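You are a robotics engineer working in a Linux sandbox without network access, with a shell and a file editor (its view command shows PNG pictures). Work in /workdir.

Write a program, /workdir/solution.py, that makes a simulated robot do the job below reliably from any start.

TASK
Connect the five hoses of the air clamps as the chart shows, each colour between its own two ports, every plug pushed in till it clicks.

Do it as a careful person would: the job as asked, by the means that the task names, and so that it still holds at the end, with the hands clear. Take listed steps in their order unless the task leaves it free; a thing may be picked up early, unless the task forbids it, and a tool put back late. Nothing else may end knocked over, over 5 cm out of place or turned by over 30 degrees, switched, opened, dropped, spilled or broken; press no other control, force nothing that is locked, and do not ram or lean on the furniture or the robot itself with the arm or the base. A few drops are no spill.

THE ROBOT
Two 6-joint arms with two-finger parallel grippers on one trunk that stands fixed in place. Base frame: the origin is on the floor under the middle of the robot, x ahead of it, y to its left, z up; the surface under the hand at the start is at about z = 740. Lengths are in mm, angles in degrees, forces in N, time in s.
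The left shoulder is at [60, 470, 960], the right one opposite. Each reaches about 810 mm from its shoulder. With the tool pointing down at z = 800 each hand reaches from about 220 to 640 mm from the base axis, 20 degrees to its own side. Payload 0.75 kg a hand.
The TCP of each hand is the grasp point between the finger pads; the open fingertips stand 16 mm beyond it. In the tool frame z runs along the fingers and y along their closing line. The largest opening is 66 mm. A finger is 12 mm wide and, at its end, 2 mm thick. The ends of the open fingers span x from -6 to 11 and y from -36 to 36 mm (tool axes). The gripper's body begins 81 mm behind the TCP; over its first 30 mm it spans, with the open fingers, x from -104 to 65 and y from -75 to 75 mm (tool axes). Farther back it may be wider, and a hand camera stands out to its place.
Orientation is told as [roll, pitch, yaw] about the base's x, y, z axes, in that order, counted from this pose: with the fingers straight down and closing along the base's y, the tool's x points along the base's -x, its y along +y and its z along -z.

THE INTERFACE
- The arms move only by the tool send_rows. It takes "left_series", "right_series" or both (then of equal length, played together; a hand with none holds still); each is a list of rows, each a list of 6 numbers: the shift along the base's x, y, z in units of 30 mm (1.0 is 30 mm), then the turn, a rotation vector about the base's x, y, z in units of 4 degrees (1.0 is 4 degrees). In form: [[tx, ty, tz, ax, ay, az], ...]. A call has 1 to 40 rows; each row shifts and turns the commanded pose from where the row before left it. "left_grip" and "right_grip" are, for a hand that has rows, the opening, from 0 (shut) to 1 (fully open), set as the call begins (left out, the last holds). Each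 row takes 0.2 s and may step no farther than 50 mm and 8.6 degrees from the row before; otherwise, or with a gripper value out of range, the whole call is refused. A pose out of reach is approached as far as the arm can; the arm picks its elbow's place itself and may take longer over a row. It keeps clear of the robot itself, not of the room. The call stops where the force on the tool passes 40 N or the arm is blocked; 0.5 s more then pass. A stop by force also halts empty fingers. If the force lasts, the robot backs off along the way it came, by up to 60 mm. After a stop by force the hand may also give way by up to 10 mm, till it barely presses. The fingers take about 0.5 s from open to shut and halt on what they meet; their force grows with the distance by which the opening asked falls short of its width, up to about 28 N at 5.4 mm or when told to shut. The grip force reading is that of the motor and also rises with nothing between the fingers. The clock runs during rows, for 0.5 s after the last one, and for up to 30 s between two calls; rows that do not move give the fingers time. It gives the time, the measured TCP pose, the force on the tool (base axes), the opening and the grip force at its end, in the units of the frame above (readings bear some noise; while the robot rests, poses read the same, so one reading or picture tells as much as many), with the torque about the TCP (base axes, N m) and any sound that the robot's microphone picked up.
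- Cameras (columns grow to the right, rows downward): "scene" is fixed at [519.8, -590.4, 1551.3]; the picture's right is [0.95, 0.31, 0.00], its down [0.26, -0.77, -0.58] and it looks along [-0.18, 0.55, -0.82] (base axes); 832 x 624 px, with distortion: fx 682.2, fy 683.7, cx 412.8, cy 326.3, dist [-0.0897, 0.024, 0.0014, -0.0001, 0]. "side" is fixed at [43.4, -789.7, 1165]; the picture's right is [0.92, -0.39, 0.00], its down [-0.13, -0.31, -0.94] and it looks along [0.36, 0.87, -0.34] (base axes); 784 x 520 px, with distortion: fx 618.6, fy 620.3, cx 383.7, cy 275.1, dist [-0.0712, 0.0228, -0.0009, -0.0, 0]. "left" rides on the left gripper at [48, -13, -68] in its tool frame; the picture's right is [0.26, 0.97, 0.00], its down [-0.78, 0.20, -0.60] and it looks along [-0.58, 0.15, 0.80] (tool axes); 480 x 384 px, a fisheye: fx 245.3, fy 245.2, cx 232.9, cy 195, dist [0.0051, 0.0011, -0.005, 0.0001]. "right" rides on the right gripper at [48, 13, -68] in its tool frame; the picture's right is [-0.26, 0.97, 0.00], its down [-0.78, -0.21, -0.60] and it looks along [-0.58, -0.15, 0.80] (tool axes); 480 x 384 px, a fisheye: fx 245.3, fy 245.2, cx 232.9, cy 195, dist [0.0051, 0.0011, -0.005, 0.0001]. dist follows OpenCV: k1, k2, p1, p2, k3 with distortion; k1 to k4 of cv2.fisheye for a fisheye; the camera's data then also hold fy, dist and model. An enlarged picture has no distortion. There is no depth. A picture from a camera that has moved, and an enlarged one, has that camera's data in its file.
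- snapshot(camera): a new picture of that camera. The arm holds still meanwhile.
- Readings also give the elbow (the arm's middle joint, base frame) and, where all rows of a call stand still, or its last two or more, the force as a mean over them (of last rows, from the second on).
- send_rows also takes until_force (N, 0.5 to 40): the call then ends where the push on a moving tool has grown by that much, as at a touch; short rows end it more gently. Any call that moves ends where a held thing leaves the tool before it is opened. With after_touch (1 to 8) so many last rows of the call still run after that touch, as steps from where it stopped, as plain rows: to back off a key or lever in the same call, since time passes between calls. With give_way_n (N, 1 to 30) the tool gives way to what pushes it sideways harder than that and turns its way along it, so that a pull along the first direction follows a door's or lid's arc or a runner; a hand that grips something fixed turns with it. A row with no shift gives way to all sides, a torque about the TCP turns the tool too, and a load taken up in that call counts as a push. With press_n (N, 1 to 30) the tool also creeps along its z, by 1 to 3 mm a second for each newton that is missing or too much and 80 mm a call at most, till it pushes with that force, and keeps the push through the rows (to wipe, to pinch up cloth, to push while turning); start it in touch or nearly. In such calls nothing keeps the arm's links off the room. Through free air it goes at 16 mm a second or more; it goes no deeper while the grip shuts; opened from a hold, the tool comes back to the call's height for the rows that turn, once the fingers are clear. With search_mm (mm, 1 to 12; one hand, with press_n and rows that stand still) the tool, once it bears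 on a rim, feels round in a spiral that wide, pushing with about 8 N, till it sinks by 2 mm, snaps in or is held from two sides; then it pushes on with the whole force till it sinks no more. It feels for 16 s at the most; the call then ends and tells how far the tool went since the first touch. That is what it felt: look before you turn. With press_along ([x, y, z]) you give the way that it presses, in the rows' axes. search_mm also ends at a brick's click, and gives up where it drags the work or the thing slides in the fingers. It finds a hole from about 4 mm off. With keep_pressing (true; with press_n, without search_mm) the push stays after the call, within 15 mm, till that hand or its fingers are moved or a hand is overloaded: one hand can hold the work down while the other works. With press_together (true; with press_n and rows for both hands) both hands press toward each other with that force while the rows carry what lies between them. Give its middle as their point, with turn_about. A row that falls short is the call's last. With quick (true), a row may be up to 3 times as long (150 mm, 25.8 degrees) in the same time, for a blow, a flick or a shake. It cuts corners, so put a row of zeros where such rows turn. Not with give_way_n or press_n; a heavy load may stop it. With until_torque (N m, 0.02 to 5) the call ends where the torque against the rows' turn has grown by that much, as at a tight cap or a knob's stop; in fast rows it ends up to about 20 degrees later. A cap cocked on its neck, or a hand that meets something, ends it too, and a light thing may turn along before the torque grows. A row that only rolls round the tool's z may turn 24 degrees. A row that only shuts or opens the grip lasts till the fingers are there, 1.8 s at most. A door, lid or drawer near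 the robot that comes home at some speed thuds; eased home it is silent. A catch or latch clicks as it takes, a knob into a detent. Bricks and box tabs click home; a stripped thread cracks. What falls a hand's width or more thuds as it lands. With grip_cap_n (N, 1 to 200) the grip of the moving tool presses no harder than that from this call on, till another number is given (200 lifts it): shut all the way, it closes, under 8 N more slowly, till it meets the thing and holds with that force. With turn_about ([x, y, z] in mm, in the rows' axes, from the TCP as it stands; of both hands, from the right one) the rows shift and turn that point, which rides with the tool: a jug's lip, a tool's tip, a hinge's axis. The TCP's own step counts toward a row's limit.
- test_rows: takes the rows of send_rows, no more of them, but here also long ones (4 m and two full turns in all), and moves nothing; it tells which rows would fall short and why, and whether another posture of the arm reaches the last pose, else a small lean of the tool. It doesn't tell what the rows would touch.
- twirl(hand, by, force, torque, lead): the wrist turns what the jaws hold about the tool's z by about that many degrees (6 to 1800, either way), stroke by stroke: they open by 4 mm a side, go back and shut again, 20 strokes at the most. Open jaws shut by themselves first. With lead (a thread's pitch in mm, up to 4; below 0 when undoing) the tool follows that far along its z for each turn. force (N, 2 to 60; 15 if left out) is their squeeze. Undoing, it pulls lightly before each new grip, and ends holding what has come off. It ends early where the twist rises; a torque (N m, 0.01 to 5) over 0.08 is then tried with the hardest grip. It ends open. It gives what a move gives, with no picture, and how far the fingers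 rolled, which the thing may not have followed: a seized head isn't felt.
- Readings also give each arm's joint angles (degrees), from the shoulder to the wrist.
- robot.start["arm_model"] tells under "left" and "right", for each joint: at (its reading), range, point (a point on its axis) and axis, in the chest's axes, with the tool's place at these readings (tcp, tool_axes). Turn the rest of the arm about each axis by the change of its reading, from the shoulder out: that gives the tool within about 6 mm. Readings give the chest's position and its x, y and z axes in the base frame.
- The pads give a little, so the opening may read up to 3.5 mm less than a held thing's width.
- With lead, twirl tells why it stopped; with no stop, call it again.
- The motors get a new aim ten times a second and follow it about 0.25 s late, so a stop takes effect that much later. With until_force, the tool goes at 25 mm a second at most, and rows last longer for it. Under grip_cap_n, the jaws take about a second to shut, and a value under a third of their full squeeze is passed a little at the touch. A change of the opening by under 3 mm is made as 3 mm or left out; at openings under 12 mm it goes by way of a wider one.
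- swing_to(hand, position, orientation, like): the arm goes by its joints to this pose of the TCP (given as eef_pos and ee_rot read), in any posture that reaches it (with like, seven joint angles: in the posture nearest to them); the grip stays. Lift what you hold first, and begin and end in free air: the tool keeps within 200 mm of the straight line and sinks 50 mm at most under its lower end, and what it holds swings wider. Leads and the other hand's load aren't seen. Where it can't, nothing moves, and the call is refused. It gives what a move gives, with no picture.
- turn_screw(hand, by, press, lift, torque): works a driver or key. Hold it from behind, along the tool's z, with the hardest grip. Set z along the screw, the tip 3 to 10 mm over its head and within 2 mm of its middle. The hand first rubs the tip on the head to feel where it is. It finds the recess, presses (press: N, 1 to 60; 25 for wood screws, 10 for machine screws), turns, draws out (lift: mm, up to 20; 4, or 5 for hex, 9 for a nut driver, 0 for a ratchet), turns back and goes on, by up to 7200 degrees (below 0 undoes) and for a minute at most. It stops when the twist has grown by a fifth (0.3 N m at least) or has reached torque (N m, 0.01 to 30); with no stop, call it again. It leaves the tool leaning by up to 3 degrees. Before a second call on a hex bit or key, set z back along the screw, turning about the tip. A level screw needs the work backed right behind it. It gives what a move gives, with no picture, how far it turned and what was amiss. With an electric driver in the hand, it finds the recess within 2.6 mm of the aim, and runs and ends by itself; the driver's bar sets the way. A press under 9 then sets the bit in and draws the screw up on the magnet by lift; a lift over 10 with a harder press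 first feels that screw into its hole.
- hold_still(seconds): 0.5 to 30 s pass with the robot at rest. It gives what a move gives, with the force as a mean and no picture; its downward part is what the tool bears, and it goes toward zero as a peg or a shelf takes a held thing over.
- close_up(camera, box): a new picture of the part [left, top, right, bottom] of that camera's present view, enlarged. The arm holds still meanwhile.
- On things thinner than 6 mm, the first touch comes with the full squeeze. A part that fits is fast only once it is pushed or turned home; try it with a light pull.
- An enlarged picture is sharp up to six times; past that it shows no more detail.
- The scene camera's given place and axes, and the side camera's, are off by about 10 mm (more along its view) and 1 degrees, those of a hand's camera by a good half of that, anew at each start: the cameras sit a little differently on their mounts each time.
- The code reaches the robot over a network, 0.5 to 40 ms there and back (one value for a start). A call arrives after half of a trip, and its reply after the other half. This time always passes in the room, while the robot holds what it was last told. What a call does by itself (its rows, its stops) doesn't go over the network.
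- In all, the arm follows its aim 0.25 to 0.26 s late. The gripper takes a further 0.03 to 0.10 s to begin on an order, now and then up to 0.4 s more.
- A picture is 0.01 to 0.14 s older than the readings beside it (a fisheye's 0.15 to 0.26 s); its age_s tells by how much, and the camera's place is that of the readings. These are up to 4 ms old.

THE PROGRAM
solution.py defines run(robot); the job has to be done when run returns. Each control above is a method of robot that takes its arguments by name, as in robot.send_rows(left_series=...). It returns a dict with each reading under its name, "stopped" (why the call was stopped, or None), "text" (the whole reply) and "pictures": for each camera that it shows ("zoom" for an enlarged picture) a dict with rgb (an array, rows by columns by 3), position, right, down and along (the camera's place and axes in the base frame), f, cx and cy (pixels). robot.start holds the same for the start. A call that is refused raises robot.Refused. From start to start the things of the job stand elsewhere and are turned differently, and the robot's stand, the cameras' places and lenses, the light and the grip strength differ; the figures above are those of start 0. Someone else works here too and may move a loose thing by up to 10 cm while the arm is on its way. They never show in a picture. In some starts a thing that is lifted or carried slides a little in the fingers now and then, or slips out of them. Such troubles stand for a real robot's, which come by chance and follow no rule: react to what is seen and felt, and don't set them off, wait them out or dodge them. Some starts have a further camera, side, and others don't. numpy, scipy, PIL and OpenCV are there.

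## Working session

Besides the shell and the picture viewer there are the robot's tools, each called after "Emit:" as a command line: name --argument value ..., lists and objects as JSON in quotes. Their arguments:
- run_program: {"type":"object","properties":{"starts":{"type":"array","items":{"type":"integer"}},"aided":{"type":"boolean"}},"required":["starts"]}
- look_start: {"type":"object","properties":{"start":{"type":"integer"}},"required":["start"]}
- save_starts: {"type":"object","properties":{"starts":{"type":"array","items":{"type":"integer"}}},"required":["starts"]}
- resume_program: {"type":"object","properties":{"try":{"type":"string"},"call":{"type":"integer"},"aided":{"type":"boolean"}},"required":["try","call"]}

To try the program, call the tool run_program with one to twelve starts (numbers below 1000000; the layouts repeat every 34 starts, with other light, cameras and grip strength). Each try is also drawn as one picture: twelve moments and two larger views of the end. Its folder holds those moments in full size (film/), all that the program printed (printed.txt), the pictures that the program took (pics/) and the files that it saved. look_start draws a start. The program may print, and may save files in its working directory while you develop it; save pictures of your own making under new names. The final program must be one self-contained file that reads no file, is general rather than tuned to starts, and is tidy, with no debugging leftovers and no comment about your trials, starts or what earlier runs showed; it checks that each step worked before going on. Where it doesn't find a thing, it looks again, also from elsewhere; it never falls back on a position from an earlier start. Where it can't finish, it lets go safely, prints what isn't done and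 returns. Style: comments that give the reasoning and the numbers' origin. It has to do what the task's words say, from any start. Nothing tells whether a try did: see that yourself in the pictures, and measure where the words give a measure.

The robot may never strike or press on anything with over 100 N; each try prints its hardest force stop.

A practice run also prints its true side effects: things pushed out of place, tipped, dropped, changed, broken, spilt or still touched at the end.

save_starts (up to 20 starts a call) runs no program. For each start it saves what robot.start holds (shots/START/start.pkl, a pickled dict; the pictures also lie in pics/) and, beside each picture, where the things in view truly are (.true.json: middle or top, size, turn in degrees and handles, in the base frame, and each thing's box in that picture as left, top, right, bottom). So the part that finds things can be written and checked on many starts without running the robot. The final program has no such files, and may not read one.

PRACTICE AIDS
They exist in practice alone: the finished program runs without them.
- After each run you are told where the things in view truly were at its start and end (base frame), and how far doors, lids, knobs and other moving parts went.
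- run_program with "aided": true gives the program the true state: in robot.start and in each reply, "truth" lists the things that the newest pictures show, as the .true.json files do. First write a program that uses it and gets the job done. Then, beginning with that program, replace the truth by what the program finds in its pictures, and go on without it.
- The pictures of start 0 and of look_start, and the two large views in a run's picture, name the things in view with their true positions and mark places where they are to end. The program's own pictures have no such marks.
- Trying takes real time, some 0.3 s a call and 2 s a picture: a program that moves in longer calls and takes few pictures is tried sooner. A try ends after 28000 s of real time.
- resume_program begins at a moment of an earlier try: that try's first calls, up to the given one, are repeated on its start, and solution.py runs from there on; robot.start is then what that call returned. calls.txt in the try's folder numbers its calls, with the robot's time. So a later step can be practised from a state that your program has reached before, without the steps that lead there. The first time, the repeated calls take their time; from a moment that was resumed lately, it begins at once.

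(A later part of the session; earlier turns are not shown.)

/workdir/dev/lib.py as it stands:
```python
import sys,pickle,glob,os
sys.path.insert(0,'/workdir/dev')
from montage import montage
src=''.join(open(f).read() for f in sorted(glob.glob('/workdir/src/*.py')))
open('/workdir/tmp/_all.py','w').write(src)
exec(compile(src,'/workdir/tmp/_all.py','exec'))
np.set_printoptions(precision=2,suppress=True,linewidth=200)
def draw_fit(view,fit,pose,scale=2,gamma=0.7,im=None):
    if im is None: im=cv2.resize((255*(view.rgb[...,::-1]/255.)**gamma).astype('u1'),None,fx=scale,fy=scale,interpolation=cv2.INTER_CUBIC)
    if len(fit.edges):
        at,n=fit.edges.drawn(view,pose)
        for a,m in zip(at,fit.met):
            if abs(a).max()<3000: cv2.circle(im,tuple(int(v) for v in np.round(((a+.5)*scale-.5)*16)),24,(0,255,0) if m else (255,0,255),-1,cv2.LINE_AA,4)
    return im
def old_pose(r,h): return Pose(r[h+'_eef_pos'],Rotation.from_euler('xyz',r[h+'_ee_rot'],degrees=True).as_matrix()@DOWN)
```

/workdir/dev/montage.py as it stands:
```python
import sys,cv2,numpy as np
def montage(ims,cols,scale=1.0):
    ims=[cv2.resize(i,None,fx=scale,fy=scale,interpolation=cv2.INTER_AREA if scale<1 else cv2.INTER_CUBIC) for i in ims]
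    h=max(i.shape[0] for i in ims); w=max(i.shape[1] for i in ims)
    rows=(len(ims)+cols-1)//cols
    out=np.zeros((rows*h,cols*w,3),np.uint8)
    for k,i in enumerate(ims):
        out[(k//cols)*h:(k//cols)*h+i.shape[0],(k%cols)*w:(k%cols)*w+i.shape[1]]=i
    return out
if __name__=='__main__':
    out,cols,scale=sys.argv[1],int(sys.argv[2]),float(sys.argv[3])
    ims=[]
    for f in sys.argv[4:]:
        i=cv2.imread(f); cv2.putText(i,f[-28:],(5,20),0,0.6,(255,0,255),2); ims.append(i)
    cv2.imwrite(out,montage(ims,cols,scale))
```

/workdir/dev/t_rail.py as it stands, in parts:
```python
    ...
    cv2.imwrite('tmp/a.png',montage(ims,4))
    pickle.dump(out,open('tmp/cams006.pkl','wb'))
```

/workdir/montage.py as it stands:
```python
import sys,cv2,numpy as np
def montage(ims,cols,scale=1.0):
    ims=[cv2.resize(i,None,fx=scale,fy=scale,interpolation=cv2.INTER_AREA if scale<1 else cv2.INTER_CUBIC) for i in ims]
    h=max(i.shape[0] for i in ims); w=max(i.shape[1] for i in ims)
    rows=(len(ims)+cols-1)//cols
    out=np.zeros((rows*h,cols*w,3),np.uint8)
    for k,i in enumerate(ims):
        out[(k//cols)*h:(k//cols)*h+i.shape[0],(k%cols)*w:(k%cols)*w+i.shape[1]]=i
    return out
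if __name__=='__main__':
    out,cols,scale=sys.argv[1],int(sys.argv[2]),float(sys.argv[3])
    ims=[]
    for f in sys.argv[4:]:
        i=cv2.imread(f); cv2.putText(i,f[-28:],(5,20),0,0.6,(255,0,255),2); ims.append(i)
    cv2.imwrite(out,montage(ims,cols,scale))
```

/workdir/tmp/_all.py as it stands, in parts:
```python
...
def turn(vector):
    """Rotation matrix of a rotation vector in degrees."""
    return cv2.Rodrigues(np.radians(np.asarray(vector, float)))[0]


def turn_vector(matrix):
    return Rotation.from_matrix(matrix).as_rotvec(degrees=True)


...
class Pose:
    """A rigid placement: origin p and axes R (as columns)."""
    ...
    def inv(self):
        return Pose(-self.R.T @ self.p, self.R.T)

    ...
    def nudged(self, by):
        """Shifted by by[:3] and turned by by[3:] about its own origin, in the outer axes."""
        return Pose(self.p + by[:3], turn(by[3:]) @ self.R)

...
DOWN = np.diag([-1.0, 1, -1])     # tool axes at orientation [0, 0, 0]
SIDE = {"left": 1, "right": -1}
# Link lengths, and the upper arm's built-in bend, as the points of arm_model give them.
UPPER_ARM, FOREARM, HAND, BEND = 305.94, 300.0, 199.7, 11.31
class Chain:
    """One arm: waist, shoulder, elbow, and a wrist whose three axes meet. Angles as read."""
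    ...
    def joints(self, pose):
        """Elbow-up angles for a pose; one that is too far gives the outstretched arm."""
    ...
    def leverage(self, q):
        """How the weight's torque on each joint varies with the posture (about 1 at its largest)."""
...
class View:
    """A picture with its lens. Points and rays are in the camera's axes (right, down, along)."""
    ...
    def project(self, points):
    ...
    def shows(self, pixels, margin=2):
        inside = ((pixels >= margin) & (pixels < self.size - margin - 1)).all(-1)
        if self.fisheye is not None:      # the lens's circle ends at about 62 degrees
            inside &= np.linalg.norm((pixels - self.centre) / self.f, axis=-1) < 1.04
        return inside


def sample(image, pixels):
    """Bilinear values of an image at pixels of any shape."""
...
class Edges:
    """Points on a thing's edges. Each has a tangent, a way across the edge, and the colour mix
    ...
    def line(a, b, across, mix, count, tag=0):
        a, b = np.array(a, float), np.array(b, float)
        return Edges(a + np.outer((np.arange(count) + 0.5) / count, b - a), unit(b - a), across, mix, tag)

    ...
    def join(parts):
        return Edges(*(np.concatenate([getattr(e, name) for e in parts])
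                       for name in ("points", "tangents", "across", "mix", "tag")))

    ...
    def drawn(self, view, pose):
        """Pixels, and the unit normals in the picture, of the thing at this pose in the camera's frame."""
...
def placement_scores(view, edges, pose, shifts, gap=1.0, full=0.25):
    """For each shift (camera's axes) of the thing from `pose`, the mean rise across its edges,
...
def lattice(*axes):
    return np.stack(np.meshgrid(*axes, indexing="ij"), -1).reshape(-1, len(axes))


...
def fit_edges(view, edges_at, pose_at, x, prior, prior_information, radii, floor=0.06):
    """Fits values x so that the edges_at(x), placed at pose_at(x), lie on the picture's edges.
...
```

```bash
cd /workdir && cat > dev/t_lag.py <<'EOF'
from lib import *
st=pickle.load(open('shots/0/start.pkl','rb'))
for s in (0,1):
  L=pickle.load(open(f'runs/008_start{s}/log.pkl','rb'))
  st=pickle.load(open(f'shots/{s}/start.pkl','rb'))
  for h in ('right','left'):
    ch=Chain(h,st)
    A=[e for e in L if e[1]==h and e[2]=='a'];B=[e for e in L if e[1]==h and e[2]=='b']
    Q=[];C=[];D=[]
    for a,b in zip(A,B):
        qc=ch.joints(Pose(a[3],a[4]))
        qa=ch.joints(old_pose(a[5],h));qb=ch.joints(old_pose(b[5],h))
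        Q.append(qc);C.append(qc-(qa+qb)/2);D.append(abs(qa-qb)/2)
    Q,C,D=map(np.array,(Q,C,D))
    lev=np.array([ch.leverage(q) for q in Q])
    print(s,h,'dead',D.mean(0),D.std(0)); print('   centre',C.mean(0),C.std(0))
    for j in range(6):
        M=np.c_[np.ones(len(Q)),lev[:,j]]
        k=np.linalg.lstsq(M,C[:,j],rcond=None)[0]
        M2=np.c_[np.ones(len(Q)),abs(lev[:,j])]
        k2=np.linalg.lstsq(M2,D[:,j],rcond=None)[0]
        print('    j',j,k,'res %.2f'%np.std(C[:,j]-M@k),'lev range %.2f %.2f'%(lev[:,j].min(),lev[:,j].max()),'dead fit',k2,'%.2f'%np.std(D[:,j]-M2@k2))
    if s==0 and h=='right':
        for q,c,d in zip(Q,C,D): print(q,c,d)
EOF
cd dev && cd .. && python dev/t_lag.py
```

```text
0 right dead [0.29 0.6  0.38 0.2  0.19 0.35] [0.09 0.14 0.17 0.14 0.12 0.17]
   centre [-0.18  0.24 -0.56  0.03 -0.63  0.2 ] [0.46 0.54 0.49 0.94 0.89 0.86]
    j 0 [-0.18  0.  ] res 0.46 lev range 0.00 0.00 dead fit [0.29 0.  ] 0.09
    j 1 [ 1.92 -3.32] res 0.34 lev range 0.27 0.71 dead fit [0.27 0.67] 0.11
    j 2 [ 1.55 -2.42] res 0.45 lev range 0.73 1.06 dead fit [ 0.56 -0.2 ] 0.17
    j 3 [-0.44  2.55] res 0.76 lev range -0.31 0.44 dead fit [ 0.3  -0.38] 0.13
    j 4 [-0.63  0.1 ] res 0.89 lev range -0.36 0.34 dead fit [0.18 0.05] 0.12
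    j 5 [0.2 0. ] res 0.86 lev range 0.00 0.00 dead fit [0.35 0.  ] 0.17
[  3.46  -1.58 135.3   26.8   39.77 -98.01] [ 0.36  0.13  0.64  0.09 -2.8  -0.18] [0.33 0.56 0.51 0.01 0.17 0.38]
[ 48.29  -8.58 138.99 -22.21  40.16  96.06] [-0.68  1.06 -0.28  0.43 -1.07 -0.53] [0.28 0.32 0.27 0.11 0.12 0.27]
[ 70.61  40.34  66.38 -27.59  85.35 115.26] [-0.41 -0.32 -0.94  0.84 -0.02 -0.23] [0.12 0.42 0.15 0.11 0.47 0.31]
[ 70.56  45.1   54.44 -25.28  82.83  69.11] [-0.18 -0.22 -1.07  0.1   0.4   0.36] [0.23 0.87 0.43 0.11 0.09 0.35]
[ 62.91  23.09  98.43 -19.89  78.77 150.13] [-0.81 -0.39 -0.15  0.9  -1.2  -0.57] [0.33 0.72 0.39 0.25 0.28 0.29]
[ 57.24  22.04  96.9  -27.13  68.1  134.48] [-0.69  0.06 -0.77  0.99 -0.81 -0.52] [0.35 0.67 0.39 0.21 0.03 0.47]
[60.66 37.4  68.68 14.67 55.84 -8.76] [ 0.35 -0.42 -0.81 -1.1  -0.18  0.92] [0.31 0.83 0.53 0.38 0.02 0.58]
[ 36.7    8.24 123.12 -35.26  49.25 112.51] [-0.72  0.37 -0.27  0.6  -0.97 -0.43] [0.23 0.5  0.54 0.25 0.33 0.46]
[ 53.28  46.87  55.22 -22.04  96.62 141.27] [-0.43 -0.8  -0.13  0.98 -1.09  0.22] [0.14 0.69 0.07 0.1  0.31 0.36]
[ 64.36  19.13 103.98 -23.11  47.99  42.65] [ 0.15  0.4  -0.81 -0.49  0.34  0.91] [0.36 0.65 0.56 0.19 0.12 0.23]
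[ 40.42  15.79 103.38 -15.24  55.47  77.14] [-0.22  0.38 -0.73  0.47  0.1  -0.17] [0.38 0.51 0.23 0.32 0.2  0.08]
[ 69.57  26.35  88.27 -22.13  58.45  42.76] [ 0.17  0.25 -1.09 -0.55  0.71  0.62] [0.39 0.74 0.41 0.19 0.04 0.43]
[ 32.44   0.54 126.31 -21.23  46.69  70.29] [-0.09  1.05 -0.84  0.04 -0.26  0.15] [0.31 0.55 0.15 0.47 0.29 0.04]
[ 48.16  22.33  98.51  30.2   46.35 -53.51] [ 0.5  -0.26 -0.18 -1.05 -1.68  0.98] [0.24 0.46 0.64 0.1  0.13 0.25]
[ 50.51  25.12  94.99 -17.65  60.08  60.51] [-0.04  0.5  -1.13 -0.    0.4   0.32] [0.33 0.78 0.61 0.11 0.25 0.28]
[ 37.3   18.6  105.35  13.75  43.7  -55.74] [ 0.61 -0.35  0.48 -1.37 -2.17  1.41] [0.49 0.66 0.32 0.47 0.21 0.69]
[ 48.57  12.79 114.99 -35.28  56.97 103.05] [-0.35  0.77 -0.76  0.21 -0.44  0.33] [0.26 0.56 0.31 0.07 0.05 0.3 ]
[ 46.02   8.43 117.58 -12.33  50.53  74.93] [-0.52  1.06 -1.12  0.63 -0.12 -0.82] [0.27 0.54 0.63 0.06 0.12 0.24]
[ 48.12  19.41 104.86 -10.17  35.42 -19.6 ] [ 0.5   0.25 -0.29 -2.91 -1.32  3.03] [0.14 0.68 0.36 0.42 0.13 0.81]
[ 28.02   0.33 126.55  -5.67  40.69  57.36] [-0.04  1.03 -0.8   0.18 -0.14 -0.07] [0.25 0.53 0.38 0.03 0.17 0.25]
[ 70.72  31.04  82.71 -25.77  60.51 104.36] [-0.49  0.   -1.04  0.93  0.01 -0.64] [0.37 0.54 0.09 0.13 0.4  0.4 ]
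[ 47.5    3.9  128.96 -31.93  52.54 147.46] [-0.97  0.73 -0.31  0.68 -1.62 -0.62] [0.33 0.47 0.5  0.25 0.21 0.24]
0 left dead [0.22 0.66 0.36 0.15 0.17 0.41] [0.09 0.14 0.14 0.11 0.1  0.13]
   centre [ 0.16  0.19 -0.53 -0.31 -0.81  0.34] [0.42 0.61 0.59 1.01 0.9  0.84]
    j 0 [0.16 0.  ] res 0.42 lev range 0.00 0.00 dead fit [0.22 0.  ] 0.09
    j 1 [ 2.17 -3.63] res 0.40 lev range 0.21 0.77 dead fit [0.31 0.63] 0.12
    j 2 [ 0.8  -1.46] res 0.58 lev range 0.76 1.08 dead fit [0.17 0.21] 0.14
    j 3 [-0.43  2.43] res 0.81 lev range -0.40 0.44 dead fit [0.12 0.13] 0.11
    j 4 [-0.83  0.24] res 0.90 lev range -0.24 0.44 dead fit [0.16 0.01] 0.10
    j 5 [0.34 0.  ] res 0.84 lev range 0.00 0.00 dead fit [0.41 0.  ] 0.13
1 right dead [0.31 0.58 0.44 0.16 0.12 0.28] [0.11 0.15 0.15 0.09 0.09 0.12]
   centre [-0.08  0.24 -0.79  0.07 -0.38  0.19] [0.44 0.58 0.59 1.01 0.9  0.9 ]
    j 0 [-0.08  0.  ] res 0.44 lev range 0.00 0.00 dead fit [0.31 0.  ] 0.11
    j 1 [ 1.79 -3.08] res 0.44 lev range 0.27 0.71 dead fit [0.19 0.77] 0.11
    j 2 [ 1.9  -3.07] res 0.54 lev range 0.73 1.06 dead fit [ 1.17 -0.83] 0.13
    j 3 [-0.49  3.05] res 0.78 lev range -0.31 0.44 dead fit [ 0.17 -0.04] 0.09
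    j 4 [-0.38  0.21] res 0.90 lev range -0.36 0.34 dead fit [0.11 0.08] 0.09
    j 5 [0.19 0.  ] res 0.90 lev range 0.00 0.00 dead fit [0.28 0.  ] 0.12
1 left dead [0.22 0.66 0.47 0.17 0.17 0.3 ] [0.11 0.15 0.22 0.15 0.18 0.18]
   centre [-0.01 -0.09 -0.04 -0.27 -0.99  0.14] [0.46 0.63 0.79 1.04 0.89 0.81]
    j 0 [-0.01  0.  ] res 0.46 lev range 0.00 0.00 dead fit [0.22 0.  ] 0.11
    j 1 [ 1.75 -3.39] res 0.47 lev range 0.21 0.77 dead fit [0.39 0.49] 0.13
    j 2 [ 1.33 -1.51] res 0.78 lev range 0.76 1.08 dead fit [-0.22  0.77] 0.21
    j 3 [-0.41  2.85] res 0.76 lev range -0.40 0.44 dead fit [0.1 0.3] 0.15
    j 4 [-1.05  0.87] res 0.88 lev range -0.24 0.44 dead fit [0.16 0.09] 0.18
    j 5 [0.14 0.  ] res 0.81 lev range 0.00 0.00 dead fit [0.3 0. ] 0.18
```

```bash
cd /workdir && cat > dev/t_lag.py <<'EOF'
from lib import *
from scipy.optimize import least_squares
for s in (0,1):
  L=pickle.load(open(f'runs/008_start{s}/log.pkl','rb'))
  st=pickle.load(open(f'shots/{s}/start.pkl','rb'))
  for h in ('right','left'):
    ch=Chain(h,st)
    A=[e for e in L if e[1]==h and e[2]=='a'];B=[e for e in L if e[1]==h and e[2]=='b']
    Qm=np.array([(ch.joints(old_pose(a[5],h))+ch.joints(old_pose(b[5],h)))/2 for a,b in zip(A,B)])
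    lev=np.array([ch.leverage(q) for q in Qm])
    def res(x):
        Q=np.array([ch.joints(Pose(a[3]+x[:3],a[4]@turn(x[3:6]))) for a in A])
        return ((Q-Qm)-x[6:12]*lev-x[12:18]).ravel()
    for mode in (0,1):
        w=np.r_[[1e-3]*12,[1e3 if mode==0 else 1e-2]*6]
        r=least_squares(lambda x:np.r_[res(x),w*x],np.zeros(18))
        P0=old_pose(st,h)
        print(s,h,r.x[:6],r.x[6:12],r.x[12:],'res',res(r.x).reshape(-1,6).std(0))
        print('     start cmd',P0.p+r.x[:3],turn_vector(P0.R@turn(r.x[3:6])@DOWN), 'lag at start',ch.joints(Pose(P0.p+r.x[:3],P0.R@turn(r.x[3:6])))-ch.joints(P0),ch.leverage(ch.joints(P0)))
for s in range(0,34,3):
  st=pickle.load(open(f'shots/{s}/start.pkl','rb'))
  print([ (st[h+'_eef_pos'],st[h+'_ee_rot']) for h in ('left','right')])
EOF
python dev/t_lag.py
```

```text
0 right [-0.3   0.84  8.84 -1.01 -0.78 -0.06] [-0.   -1.79 -0.7  -0.42 -0.37  0.  ] [-0. -0. -0.  0.  0.  0.] res [0.1  0.16 0.23 0.13 0.18 0.2 ]
     start cmd [ 319.6  -150.06 1041.94] [ 0.31 -0.08  0.36] lag at start [ 0.09 -0.84 -0.54  0.04  0.11  0.04] [ 0.    0.49  0.99 -0.   -0.02  0.  ]
0 right [-0.13  0.73  9.01 -1.01 -0.79 -0.02] [ 0.   -1.72 -0.51 -0.52 -0.37 -0.  ] [-0.04 -0.05 -0.18  0.04  0.02  0.  ] res [0.1  0.16 0.23 0.13 0.18 0.2 ]
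     start cmd [ 319.77 -150.17 1042.11] [ 0.31 -0.09  0.32] lag at start [ 0.06 -0.84 -0.58  0.03  0.13  0.05] [ 0.    0.49  0.99 -0.   -0.02  0.  ]
0 left [ 0.06  0.49  9.31  1.07 -0.64 -0.09] [-0.   -1.78 -0.58 -0.51 -0.73  0.  ] [-0.  0. -0.  0. -0.  0.] res [0.08 0.11 0.18 0.15 0.16 0.15]
     start cmd [ 277.16   84.79 1078.91] [-0.07 -0.04 -0.22] lag at start [-0.03 -0.77 -0.65 -0.02  0.17  0.05] [ 0.    0.54  0.98 -0.   -0.02  0.  ]
0 left [ 0.85  0.98  8.11  1.02 -0.62 -0.17] [-0.   -2.45  0.59 -0.52 -0.71  0.  ] [-0.13  0.52 -1.03  0.01 -0.19 -0.  ] res [0.09 0.1  0.15 0.13 0.15 0.16]
     start cmd [ 277.95   85.28 1077.71] [-0.02 -0.02 -0.14] lag at start [-0.14 -0.78 -0.41 -0.03 -0.    0.02] [ 0.    0.54  0.98 -0.   -0.02  0.  ]
1 right [-0.34 -0.24  7.89 -0.99 -0.85 -0.05] [ 0.   -1.92 -0.58 -0.46 -0.45  0.  ] [ 0.  0. -0.  0. -0.  0.] res [0.12 0.17 0.19 0.12 0.19 0.2 ]
     start cmd [ 305.16 -179.74 1084.09] [-0.01 -0.15  0.15] lag at start [ 0.02 -0.85 -0.43 -0.   -0.02 -0.03] [ 0.    0.44  0.99  0.   -0.02  0.  ]
1 right [-0.24 -0.28  7.76 -0.99 -0.85 -0.03] [ 0.   -2.1  -0.06 -0.52 -0.47  0.  ] [-0.    0.11 -0.45  0.01 -0.02  0.02] res [0.12 0.17 0.18 0.12 0.19 0.2 ]
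     start cmd [ 305.26 -179.78 1083.96] [-0.01 -0.15  0.13] lag at start [ 0.01 -0.85 -0.41 -0.01 -0.05 -0.02] [ 0.    0.44  0.99  0.   -0.02  0.  ]
1 left [ 0.6  -1.42 10.04  1.13 -0.84 -0.13] [-0.   -1.82 -0.61 -0.65 -0.59  0.  ] [-0. -0.  0.  0. -0.  0.] res [0.14 0.21 0.31 0.09 0.22 0.18]
     start cmd [341.    91.38 999.84] [-0.13 -0.04 -0.08] lag at start [ 0.04 -0.87 -0.55  0.    0.02  0.17] [ 0.    0.58  0.99 -0.   -0.02  0.  ]
1 left [-1.06 -2.15 10.75  1.22 -0.79  0.04] [ 0.   -0.25 -2.73 -0.6  -0.33 -0.  ] [ 0.17 -1.05  2.03  0.05  0.04 -0.  ] res [0.13 0.16 0.27 0.11 0.21 0.19]
     start cmd [ 339.34   90.65 1000.55] [-0.22  0.01 -0.24] lag at start [ 0.22 -1.01 -0.48  0.1   0.03  0.18] [ 0.    0.58  0.99 -0.   -0.02  0.  ]
[([277.1, 84.3, 1069.6], [1.0, 0.6, -0.3]), ([319.9, -150.9, 1033.1], [-0.7, 0.7, 0.3])]
[([322.1, 145.8, 1045.4], [0.9, 0.7, -0.2]), ([311.0, -168.9, 1080.4], [-1.0, 0.7, 0.2])]
[([357.9, 217.6, 1044.8], [0.7, 0.9, -0.1]), ([276.8, -83.2, 1060.9], [-1.1, 0.6, 0.3])]
[([330.4, 126.2, 1030.2], [1.0, 0.8, -0.1]), ([363.1, -206.2, 1020.2], [-0.8, 0.9, 0.1])]
[([276.0, 89.1, 1060.9], [1.1, 0.6, -0.1]), ([268.3, -106.6, 1076.5], [-1.1, 0.7, 0.3])]
[([334.7, 114.4, 1031.2], [1.0, 0.8, -0.2]), ([404.2, -227.7, 1021.2], [-0.8, 1.0, 0.2])]
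[([360.7, 211.9, 1052.3], [0.9, 1.0, -0.1]), ([331.0, -121.7, 1018.8], [-0.9, 0.8, 0.3])]
[([279.4, 74.0, 1044.0], [1.0, 0.6, -0.2]), ([368.1, -196.1, 990.7], [-0.9, 0.9, 0.2])]
[([332.1, 254.2, 1060.8], [0.6, 0.9, -0.1]), ([343.2, -82.0, 1040.3], [-1.0, 0.7, 0.4])]
[([321.1, 148.6, 1021.0], [0.9, 0.8, 0.0]), ([316.9, -156.2, 1022.2], [-0.7, 0.7, 0.3])]
[([325.4, 138.6, 990.7], [1.0, 0.8, -0.1]), ([324.4, -139.5, 1050.1], [-0.9, 0.8, 0.2])]
[([386.1, 250.2, 1056.8], [0.7, 1.0, -0.1]), ([338.4, -97.7, 1019.2], [-1.1, 0.8, 0.4])]
```

```bash
cd /workdir && cat dev/fing2.py | head -60; cat dev/cal1.py; python - <<'EOF'
import sys; sys.path.insert(0,'dev')
from lib import *
L=pickle.load(open('runs/007_start0/log.pkl','rb'))
for i,e in enumerate(L):
    if e[0]=='pic': print(i,e[1],e[2],e[3],e[6][e[1]+'_opening'],e[4]['rgb'].shape)
EOF
```

```text
import sys; sys.path.insert(0,'dev')
from base import *
from scipy.optimize import least_squares
np.set_printoptions(precision=2,suppress=True,linewidth=200)
M={'right':np.array([[-0.257,0.966,-0.001],[-0.775,-0.207,-0.598],[-0.578,-0.153,0.802]]),'left':np.array([[0.255,0.967,-0.001],[-0.775,0.204,-0.598],[-0.578,0.153,0.801]])}
D={'right':[(66.1,-1,(107,280.5),(123.2,307.5)),(66.1,1,(347.3,219.7),(347.6,255.2)),(39.9,-1,(149,269.8),(162.7,297.7)),(39.9,1,(294.2,232.8),(298.4,266.8)),(19.9,-1,(183.3,261.4),(195.1,290.5)),(19.9,1,(255.5,242.7),None)],
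'left':[(66.1,-1,(126,233.7),(124.6,262.3)),(66.1,1,(325,282.3),(312,305)),(39.9,-1,(168.5,244),(165,272)),(39.9,1,(289,273.7),(277.8,297.3)),(19.9,-1,(200.5,252),None),(19.9,1,(260,266.5),(250.6,290.7))]}
for h in D:
    def res(v):
        r=[]
        MM=M[h]@Rot.from_rotvec([v[6],0,v[7]],degrees=True).as_matrix()
        for o,s,a,b in D[h]:
            for u,X in ((a,[v[0],v[1],v[2]]),(b,[v[3],v[1],v[4]])):
                if u is None: continue
                l=MM@(np.array(X)+[0,s*(o/2+v[5]),0]); r+=[286.3*l[0]/l[2]+224.1-u[0],286.3*l[1]/l[2]+305.4-u[1]]
        return r
    s=least_squares(res,[-45,0,84,-50,84,0,0,0]); print(h,s.x,np.abs(s.fun).max())
import sys; sys.path.insert(0,'dev')
from base import *
from scipy.optimize import least_squares
np.set_printoptions(precision=2,suppress=True,linewidth=200)
L=pickle.load(open('runs/006_start0/log.pkl','rb'))
E=[e for e in L if e[0]=='pic' and e[2]=='sv']
C,A,X=pickle.load(open('tmp/sfm2.pkl','rb')); C=C/0.9578
def ax(p):
    M=np.stack([p['right'],p['down'],p['along']],1); U,_,V=np.linalg.svd(M); return U@V
def fk2(h,q):
    return fk(h,q)
for h in ['right','left']:
    I=[i for i,e in enumerate(E) if e[1]==h and 10<abs(e[4]['position'][1])*0+50 and i not in(0,16,24,31,8,39,47,55,62,63,70,71)]
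    D=[]
    for i in I:
        e=E[i]; p=np.array(e[6][h+'_eef_pos']);R=rot_of(e[6][h+'_ee_rot']); q=ik(h,p,R)
        D.append((q,R.T@(e[4]['position']-p),R.T@ax(e[4]),C[i],A[i]))
    print(np.mean([d[1] for d in D],0),np.std([d[1] for d in D],0))
    def grav(q):
        a=np.radians(q); r1=np.sin(a[1]+.2); r2=np.sin(a[1]+a[2]); p,R=fk(h,q); w=p-L3*R[:,2]; 
        A_=Rz(SG[h]*q[0]); z=R[:,2]; tq=np.cross(z,[0,0,-1])
        a4=SG[h]*(A_@Ry(q[1]+q[2]))[:,2]; a5=(A_@Ry(q[1]+q[2])@Rz(SG[h]*q[3]))[:,1]
        return np.array([0,r1+0.6*r2+0.15*tq@A_[:,1],r2+0.3*tq@A_[:,1],tq@a4,tq@a5,0])
    for name,mask in [('off',[1]*6+[1]*6+[1,0,0]+[0]*6),('off+sag',[1]*6+[1]*6+[1,0,0]+[0,1,1,1,1,0]),('off+sag+base',[1]*6+[1]*6+[1,1,1]+[0,1,1,1,1,0])]:
        mask=np.array(mask)
        def res(v,pr=True):
            v=v*mask; out=[]
            for q,c,M,Ct,At in D:
                p,R=fk(h,q+v[:6]+v[15:21]*grav(q))
                cc=p+R@(c+v[6:9]); MM=R@Rot.from_rotvec(v[9:12],degrees=True).as_matrix()@M
                o=np.array([505,-35,780])+v[12:15]
                out.append(np.r_[(cc+MM[:,2]*120-o)-(Ct+At[:,2]*120),3*Rot.from_matrix(MM@At.T).as_rotvec(degrees=True)])
            out=np.array(out)
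            return np.r_[out.ravel(),v*np.r_[[.05]*6,[.05]*3,[.3]*3,[.001]*3,[.05]*6]] if pr else out
        v=least_squares(res,np.zeros(21)).x; r=res(v,False)
        print(h,name,'dq',v[:6],'cam',v[6:12],'o',v[12:15],'sag',v[15:],'\n   rms',r.std(0)/[1,1,1,3,3,3])
    print(r/[1,1,1,3,3,3])
3 right f None 66.1 (384, 480, 3)
4 right f [90, 40, 390, 280] 66.1 (480, 480, 3)
6 right f None 39.9 (384, 480, 3)
7 right f [90, 40, 390, 280] 39.9 (480, 480, 3)
9 right f None 19.9 (384, 480, 3)
10 right f [90, 40, 390, 280] 19.9 (480, 480, 3)
12 right f None 0.0 (384, 480, 3)
13 right f [90, 40, 390, 280] 0.0 (480, 480, 3)
16 left f None 66.1 (384, 480, 3)
17 left f [90, 40, 390, 280] 66.1 (480, 480, 3)
19 left f None 39.9 (384, 480, 3)
20 left f [90, 40, 390, 280] 39.9 (480, 480, 3)
22 left f None 19.9 (384, 480, 3)
23 left f [90, 40, 390, 280] 19.9 (480, 480, 3)
25 left f None 0.0 (384, 480, 3)
26 left f [90, 40, 390, 280] 0.0 (480, 480, 3)
29 left g None 65.8 (384, 480, 3)
30 left g [110, 50, 370, 330] 65.8 (480, 480, 3)
32 left g None 65.8 (384, 480, 3)
33 left g [110, 50, 370, 330] 65.8 (480, 480, 3)
35 left g None 65.8 (384, 480, 3)
36 left g [110, 50, 370, 330] 65.8 (480, 480, 3)
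40 right s [130, 110, 350, 300] 66.1 (480, 480, 3)
41 right s [130, 110, 350, 300] 66.1 (480, 480, 3)
42 right s [130, 110, 350, 300] 66.1 (480, 480, 3)
44 right s [130, 110, 350, 300] 66.1 (480, 480, 3)
45 right s [130, 110, 350, 300] 66.1 (480, 480, 3)
46 right s [130, 110, 350, 300] 66.1 (480, 480, 3)
48 right s [130, 110, 350, 300] 66.1 (480, 480, 3)
49 right s [130, 110, 350, 300] 66.1 (480, 480, 3)
50 right s [130, 110, 350, 300] 66.1 (480, 480, 3)
52 right s [130, 110, 350, 300] 66.1 (480, 480, 3)
53 right s [130, 110, 350, 300] 66.1 (480, 480, 3)
54 right s [130, 110, 350, 300] 66.1 (480, 480, 3)
56 right s [130, 110, 350, 300] 66.1 (480, 480, 3)
57 right s [130, 110, 350, 300] 66.1 (480, 480, 3)
58 right s [130, 110, 350, 300] 66.1 (480, 480, 3)
60 right s [130, 110, 350, 300] 66.1 (480, 480, 3)
61 right s [130, 110, 350, 300] 66.1 (480, 480, 3)
62 right s [130, 110, 350, 300] 66.1 (480, 480, 3)
64 right s [130, 110, 350, 300] 66.1 (480, 480, 3)
65 right s [130, 110, 350, 300] 66.1 (480, 480, 3)
66 right s [130, 110, 350, 300] 66.1 (480, 480, 3)
```

View /workdir/start0/pics/000_right.png

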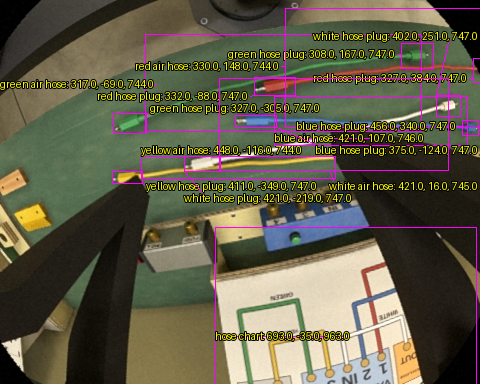

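```bash
cd /workdir && python - <<'EOF'
import sys; sys.path.insert(0,'dev')
from lib import *
L=pickle.load(open('runs/007_start0/log.pkl','rb'))
g=lambda im:(255*(im[...,::-1]/255.)**0.55).astype('u1')
cv2.imwrite('tmp/a.png',montage([g(L[i][4]['rgb']) for i in (4,7,17,20)],2))
EOF
```

```text
(no output)
```

View /workdir/tmp/a.png

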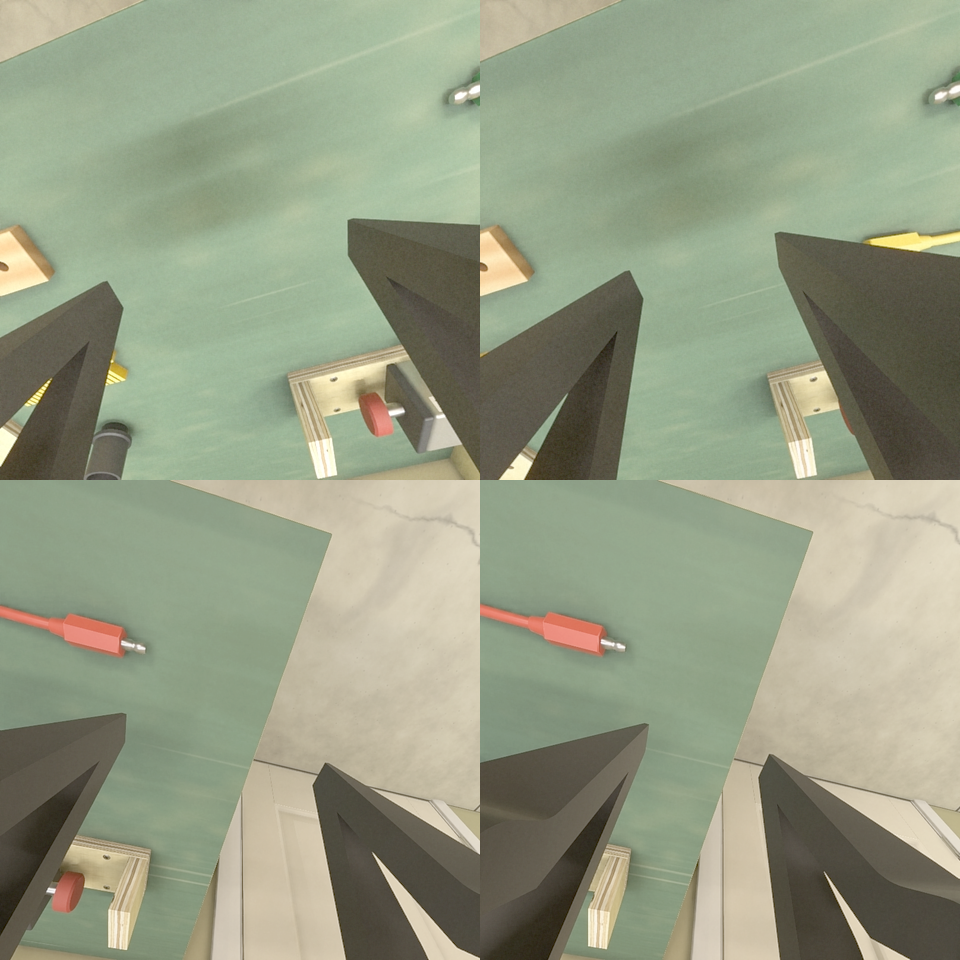

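```bash
cd /workdir && cat > dev/t_fing.py <<'EOF'
from lib import *
from scipy.optimize import least_squares
def mount(st,h):
    return old_pose(st,h).inv()@View(st['pictures'][h]).stated
def finger_edges(o,g,L=30):
    ax,az,w,k1,t0,k2,k3,dy=g
    parts=[]
    for s in (1,-1):
        y=s*(o/2+dy)
        parts+=[Edges.line((ax-1,y,az),(ax-w+1,y,az),(0,0,1),(1,1,1),10,1),
          Edges.line((ax-w-k1,y,az-1),(ax-w-k1*L,y,az-L),(-1,0,0),(1,1,1),14,2),
          Edges.line((ax+k2,y+s*(t0+k3),az-1),(ax+k2*L,y+s*(t0+k3*L),az-L),(1,s*.5,0),(1,1,1),14,3)]
    e=Edges.join(parts); e.mix/=3
    return e
def locate(v,m,o,g):
    E=finger_edges(o,g)
    sh=lattice(np.arange(-12,12.1,1),np.arange(-12,12.1,1),np.arange(-28,28.1,2))
    sc=placement_scores(v,E,m.inv(),sh,gap=v.f[0]/85*0.8,full=0.5)
    b=sh[sc.argmax()]
    x0=np.r_[-m.R@b,0,0,0]
    f=fit_edges(v,lambda x:E,lambda x:m.nudged(x).inv(),x0,np.zeros(6),np.diag([.01]*3+[2.]*3),(5,3,2,1.5))
    return f,sc.max()
if __name__=='__main__':
    g=np.array([8,17,10,0.3,1.5,0.3,0.3,0.])
    L=pickle.load(open('runs/007_start0/log.pkl','rb'))
    st=pickle.load(open('shots/0/start.pkl','rb'))
    I=[4,7,10,17,20,23]
    X={'right':np.array([-6.74,-2.81,18.01,0.2,-0.03,-0.1]),'left':np.array([2.2,-0.34,3.23,0.41,-0.84,0.2])}
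    M={h:mount(st,h) for h in X}
    print({h:(M[h].p,M[h].R) for h in M})
    for it,(rad,LL) in enumerate(((8,6),(8,10),(8,20),(5,30),(3,30),(2,30))):
        D=[];ims=[]
        for i in I:
            h=L[i][1]; v=View(L[i][4]); o=L[i][6][h+'_opening']; E=finger_edges(o,g,LL)
            f=fit_edges(v,lambda x:E,lambda x:M[h].nudged(x).inv(),X[h],X[h],np.eye(6)*1e6,(rad,))
            ok=np.abs(f.miss)<rad; ok&=np.linalg.norm(f.seen-E.drawn(v,M[h].nudged(X[h]).inv())[0],axis=1)<rad
            D.append((h,v,o,f.seen,ok)); ims.append(draw_fit(v,f,M[h].nudged(X[h]).inv(),1,0.55))
        def res(p):
            out=[]
            for h,v,o,seen,ok in D:
                x=p[8:14] if h=='right' else p[14:20]
                at,n=finger_edges(o,p[:8],LL).drawn(v,M[h].nudged(x).inv())
                out.append(((at-seen)*n).sum(1)[ok])
            return np.r_[np.concatenate(out),(p[:2]-[8,17])*10,p[11:14]*.5,p[17:20]*.5]
        r=least_squares(res,np.r_[g,X['right'],X['left']],loss='cauchy',f_scale=max(.5,rad/4))
        g=r.x[:8];X={'right':r.x[8:14],'left':r.x[14:20]}
        print(g,X,np.median(abs(r.fun)))
    cv2.imwrite('tmp/a.png',montage(ims,3,0.7))
EOF
python dev/t_fing.py
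```

```text
{'right': (array([ 47.87,  13.6 , -68.99]), array([[-0.26, -0.77, -0.58],
       [ 0.97, -0.21, -0.15],
       [-0.  , -0.6 ,  0.8 ]])), 'left': (array([ 48.03, -12.98, -66.94]), array([[ 0.25, -0.77, -0.58],
       [ 0.97,  0.2 ,  0.15],
       [-0.  , -0.6 ,  0.8 ]]))}
[ 8.   17.   10.2   0.15  1.3   0.23  0.38  0.23] {'right': array([-7.37, -3.12, 15.8 , -0.07,  0.15,  0.59]), 'left': array([ 1.6 ,  1.  ,  0.44,  0.89, -0.13, -0.11])} 0.1322880666325942
[ 8.   17.   10.13  0.16  1.41  0.21  0.41  0.17] {'right': array([-7.53, -2.95, 15.94,  0.06,  0.23,  0.62]), 'left': array([ 1.61,  0.87,  0.79,  0.78, -0.21, -0.11])} 0.12373599280405409
[ 8.   17.   10.41  0.15  0.91  0.22  0.4   0.42] {'right': array([-7.26, -3.46, 15.21, -0.29,  0.17,  0.46]), 'left': array([ 2.  ,  1.31,  0.08,  1.04, -0.33,  0.01])} 0.1929622323741755
[ 8.   17.   10.37  0.15  1.02  0.21  0.4   0.39] {'right': array([-7.34, -3.61, 15.2 , -0.35,  0.26,  0.38]), 'left': array([ 1.99,  1.19,  0.21,  0.96, -0.33, -0.  ])} 0.22039576125406404
[ 8.   17.   10.2   0.14  1.43  0.21  0.42  0.23] {'right': array([-7.48, -3.21, 15.71, -0.08,  0.29,  0.47]), 'left': array([ 1.99,  0.94,  0.81,  0.79, -0.41, -0.03])} 0.16930717351664049
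[ 8.   17.   10.15  0.12  1.72  0.2   0.43  0.09] {'right': array([-7.71, -2.67, 16.13,  0.27,  0.38,  0.62]), 'left': array([ 1.88,  0.59,  1.31,  0.58, -0.42, -0.11])} 0.14319742150213355
```

View /workdir/tmp/a.png

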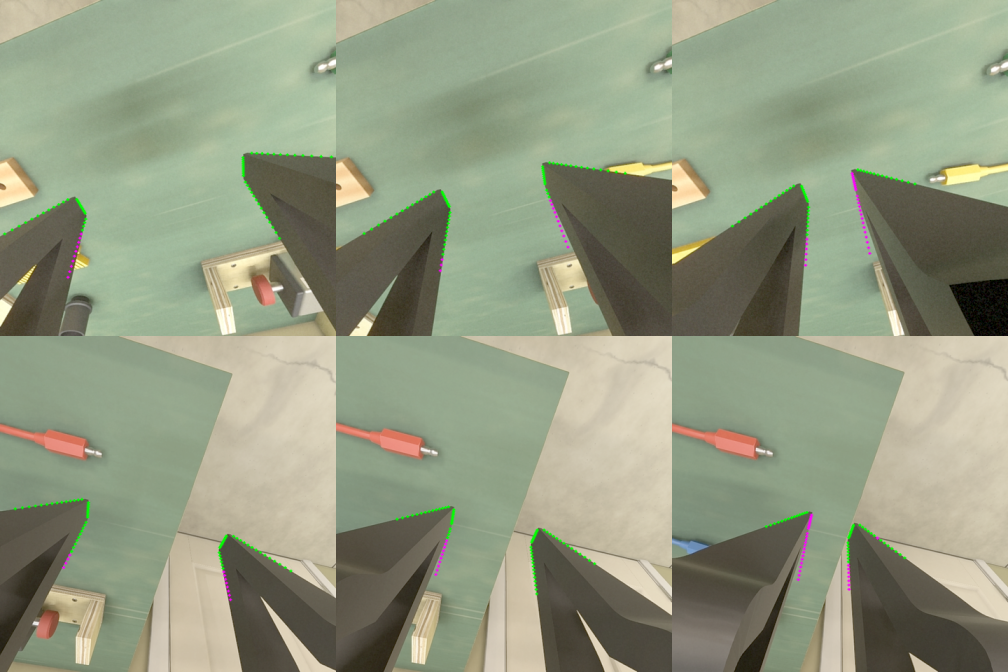

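```bash
cd /workdir && sed -i 's/ax,az,w,k1,t0,k2,k3,dy=g/ax,az,w,k1,t0,k2,k3,k4=g; dy=0/; s/Edges.line((ax-w-k1,y,az-1),(ax-w-k1\*L,y,az-L)/Edges.line((ax-w-k1,y+s*k4,az-1),(ax-w-k1*L,y+s*k4*L,az-L)/' dev/t_fing.py && cat >> dev/t_fing.py <<'EOF'
    out={'left':[],'right':[]}
    for s in range(34):
        st=pickle.load(open(f'shots/{s}/start.pkl','rb'))
        for h in out:
            m=M[h]
            m=Pose([48,-13*SIDE[h],-68],m.R)
            f,sc=locate(View(st['pictures'][h]),m,st[h+'_opening'],g)
            out[h].append(np.r_[f.x,sc,f.met.mean(),mount(st,h).p])
    for h in out:
        a=np.array(out[h]); print(h,'\n',a[:6],'\n',a.mean(0),'\n',a.std(0),'\n',a.min(0),'\n',a.max(0))
EOF
python dev/t_fing.py
```

```text
{'right': (array([ 47.87,  13.6 , -68.99]), array([[-0.26, -0.77, -0.58],
       [ 0.97, -0.21, -0.15],
       [-0.  , -0.6 ,  0.8 ]])), 'left': (array([ 48.03, -12.98, -66.94]), array([[ 0.25, -0.77, -0.58],
       [ 0.97,  0.2 ,  0.15],
       [-0.  , -0.6 ,  0.8 ]]))}
[ 8.   17.    9.94  0.34  1.85  0.2   0.43  0.09] {'right': array([-7.87, -2.66, 16.33,  0.27,  0.43,  0.65]), 'left': array([ 1.46,  0.45,  1.25,  0.54, -0.16, -0.17])} 0.10086158200135727
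[ 8.   17.    9.89  0.35  1.95  0.2   0.43  0.1 ] {'right': array([-7.64, -2.7 , 16.41,  0.25,  0.28,  0.63]), 'left': array([ 1.77,  0.4 ,  1.44,  0.51, -0.35, -0.17])} 0.07921133597156496
[ 8.   17.    9.9   0.36  1.96  0.2   0.44  0.1 ] {'right': array([-7.7 , -2.65, 16.4 ,  0.29,  0.34,  0.61]), 'left': array([ 1.86,  0.43,  1.48,  0.5 , -0.4 , -0.11])} 0.09673988628794189
[ 8.   17.    9.9   0.36  1.99  0.2   0.44  0.1 ] {'right': array([-7.74, -2.62, 16.38,  0.32,  0.38,  0.61]), 'left': array([ 1.86,  0.29,  1.53,  0.42, -0.41, -0.15])} 0.08758770363956496
[ 8.   17.    9.9   0.36  1.98  0.2   0.44  0.1 ] {'right': array([-7.74, -2.62, 16.37,  0.32,  0.38,  0.62]), 'left': array([ 1.84,  0.25,  1.53,  0.41, -0.4 , -0.17])} 0.08195115889119527
[ 8.   17.    9.9   0.36  1.99  0.2   0.44  0.1 ] {'right': array([-7.74, -2.63, 16.38,  0.32,  0.37,  0.61]), 'left': array([ 1.83,  0.28,  1.52,  0.42, -0.39, -0.16])} 0.07800147505039415
left 
 [[  1.82   0.14   2.57   0.22  -0.4   -0.22   0.98   0.97  48.03 -12.98 -66.94]
 [ -2.6   -2.53   0.4    0.54  -0.48  -0.55   0.98   0.99  47.69 -13.09 -67.08]
 [  0.77  -2.99  -1.8   -0.41  -0.15   0.17   0.92   0.89  47.71 -12.02 -66.66]
 [  2.45  -0.11  -5.1    0.03  -0.13  -0.02   0.96   0.95  46.57 -12.71 -66.94]
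 [ -1.18  -2.86  -0.22  -0.04   0.03   0.05   0.97   0.97  48.19 -12.42 -66.84]
 [ -1.83   0.11   7.48   0.33   0.51   0.07   0.99   0.97  47.18 -12.3  -67.06]] 
 [ -0.07   0.15   0.6   -0.     0.11  -0.13   0.96   0.96  47.56 -12.57 -66.89] 
 [3.55 2.98 5.48 0.32 0.25 0.33 0.03 0.02 0.46 0.41 0.19] 
 [ -9.88  -5.43 -11.58  -0.72  -0.48  -0.69   0.87   0.89  46.57 -13.38 -67.18] 
 [  7.1    6.5   12.22   0.54   0.51   0.69   1.     1.    48.45 -11.95 -66.49]
right 
 [[ -7.81  -2.09  15.37   0.23   0.2    0.53   0.94   0.92  47.87  13.6  -68.99]
 [  2.58  -0.43   1.62   0.04   0.25   0.07   0.99   1.    48.22  13.08 -68.95]
 [  0.17  -1.93   1.51  -0.18  -0.3    0.45   0.98   0.99  46.7   12.56 -69.06]
 [ -1.25   0.06  -1.26   0.29   0.19   0.3    0.95   0.92  47.6   11.56 -68.94]
 [ -2.83  -0.6   -1.57   0.07  -0.09  -0.06   0.99   1.    47.04  13.22 -68.78]
 [ -1.01  -0.09   1.78   0.24  -0.03   0.     0.94   0.96  47.48  11.68 -68.8 ]] 
 [ -1.57  -0.45   2.52   0.1    0.01  -0.05   0.95   0.96  47.52  12.62 -69.02] 
 [4.89 3.11 5.54 0.26 0.25 0.23 0.03 0.03 0.62 0.62 0.2 ] 
 [-19.45  -7.95  -4.88  -0.47  -0.51  -0.59   0.87   0.91  46.62  11.56 -69.35] 
 [  9.38   6.65  18.63   0.75   0.62   0.53   1.     1.    48.66  13.6  -68.58]
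```

```bash
cd /workdir && cat > dev/t_block.py <<'EOF'
from lib import *
L=pickle.load(open('runs/006_start0/log.pkl','rb'))
E=[e for e in L if e[0]=='pic' and e[2]=='sv']
cams=[Pose(*c) for c in pickle.load(open('tmp/cams006.pkl','rb'))]
# top-down orthophoto of the z=30 plane, median over views
xs=np.arange(-20,110,0.5); ys=np.arange(-340,400,0.5)
def ortho(z):
    P=lattice(xs,ys,[z]).reshape(len(xs),len(ys),3); acc=[]
    for e,c in list(zip(E,cams))[::2]:
        v=View(e[4]); Pc=c.inv()(P); at=v.project(Pc); im=sample(v.rgb.astype(np.float32),at); im[~(v.shows(at)&(Pc[...,2]>0))]=np.nan; im[im.sum(-1)<70]=np.nan; acc.append(im)
    return np.nan_to_num(np.nanmedian(acc,0)).astype('u1')[::-1,::-1,::-1].copy()
im=ortho(30)
for y in range(-300,400,50): cv2.putText(im,str(y),(int((ys[-1]-y)*2),255),0,.35,(255,255,255)); cv2.line(im,(int((ys[-1]-y)*2),240),(int((ys[-1]-y)*2),260),(255,255,255))
for x in range(0,110,20): cv2.putText(im,str(x),(10,int((xs[-1]-x)*2)),0,.35,(255,255,255)); cv2.line(im,(0,int((xs[-1]-x)*2)),(1480,int((xs[-1]-x)*2)),(255,255,255)) if x in (20,60,80) else 0
cv2.imwrite('tmp/a.png',im)
st=pickle.load(open('shots/0/start.pkl','rb')); print(st['arm_model']['left']['range'],st['arm_model']['right']['range'])
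EOF
python dev/t_block.py 2>/dev/null
```

```text
[[-175.0, 175.0], [-104.0, 70.0], [0.0, 0.0], [2.0, 178.0], [-175.0, 175.0], [-105.0, 126.0], [-175.0, 175.0]] [[-175.0, 175.0], [-104.0, 70.0], [0.0, 0.0], [2.0, 178.0], [-175.0, 175.0], [-105.0, 126.0], [-175.0, 175.0]]
```

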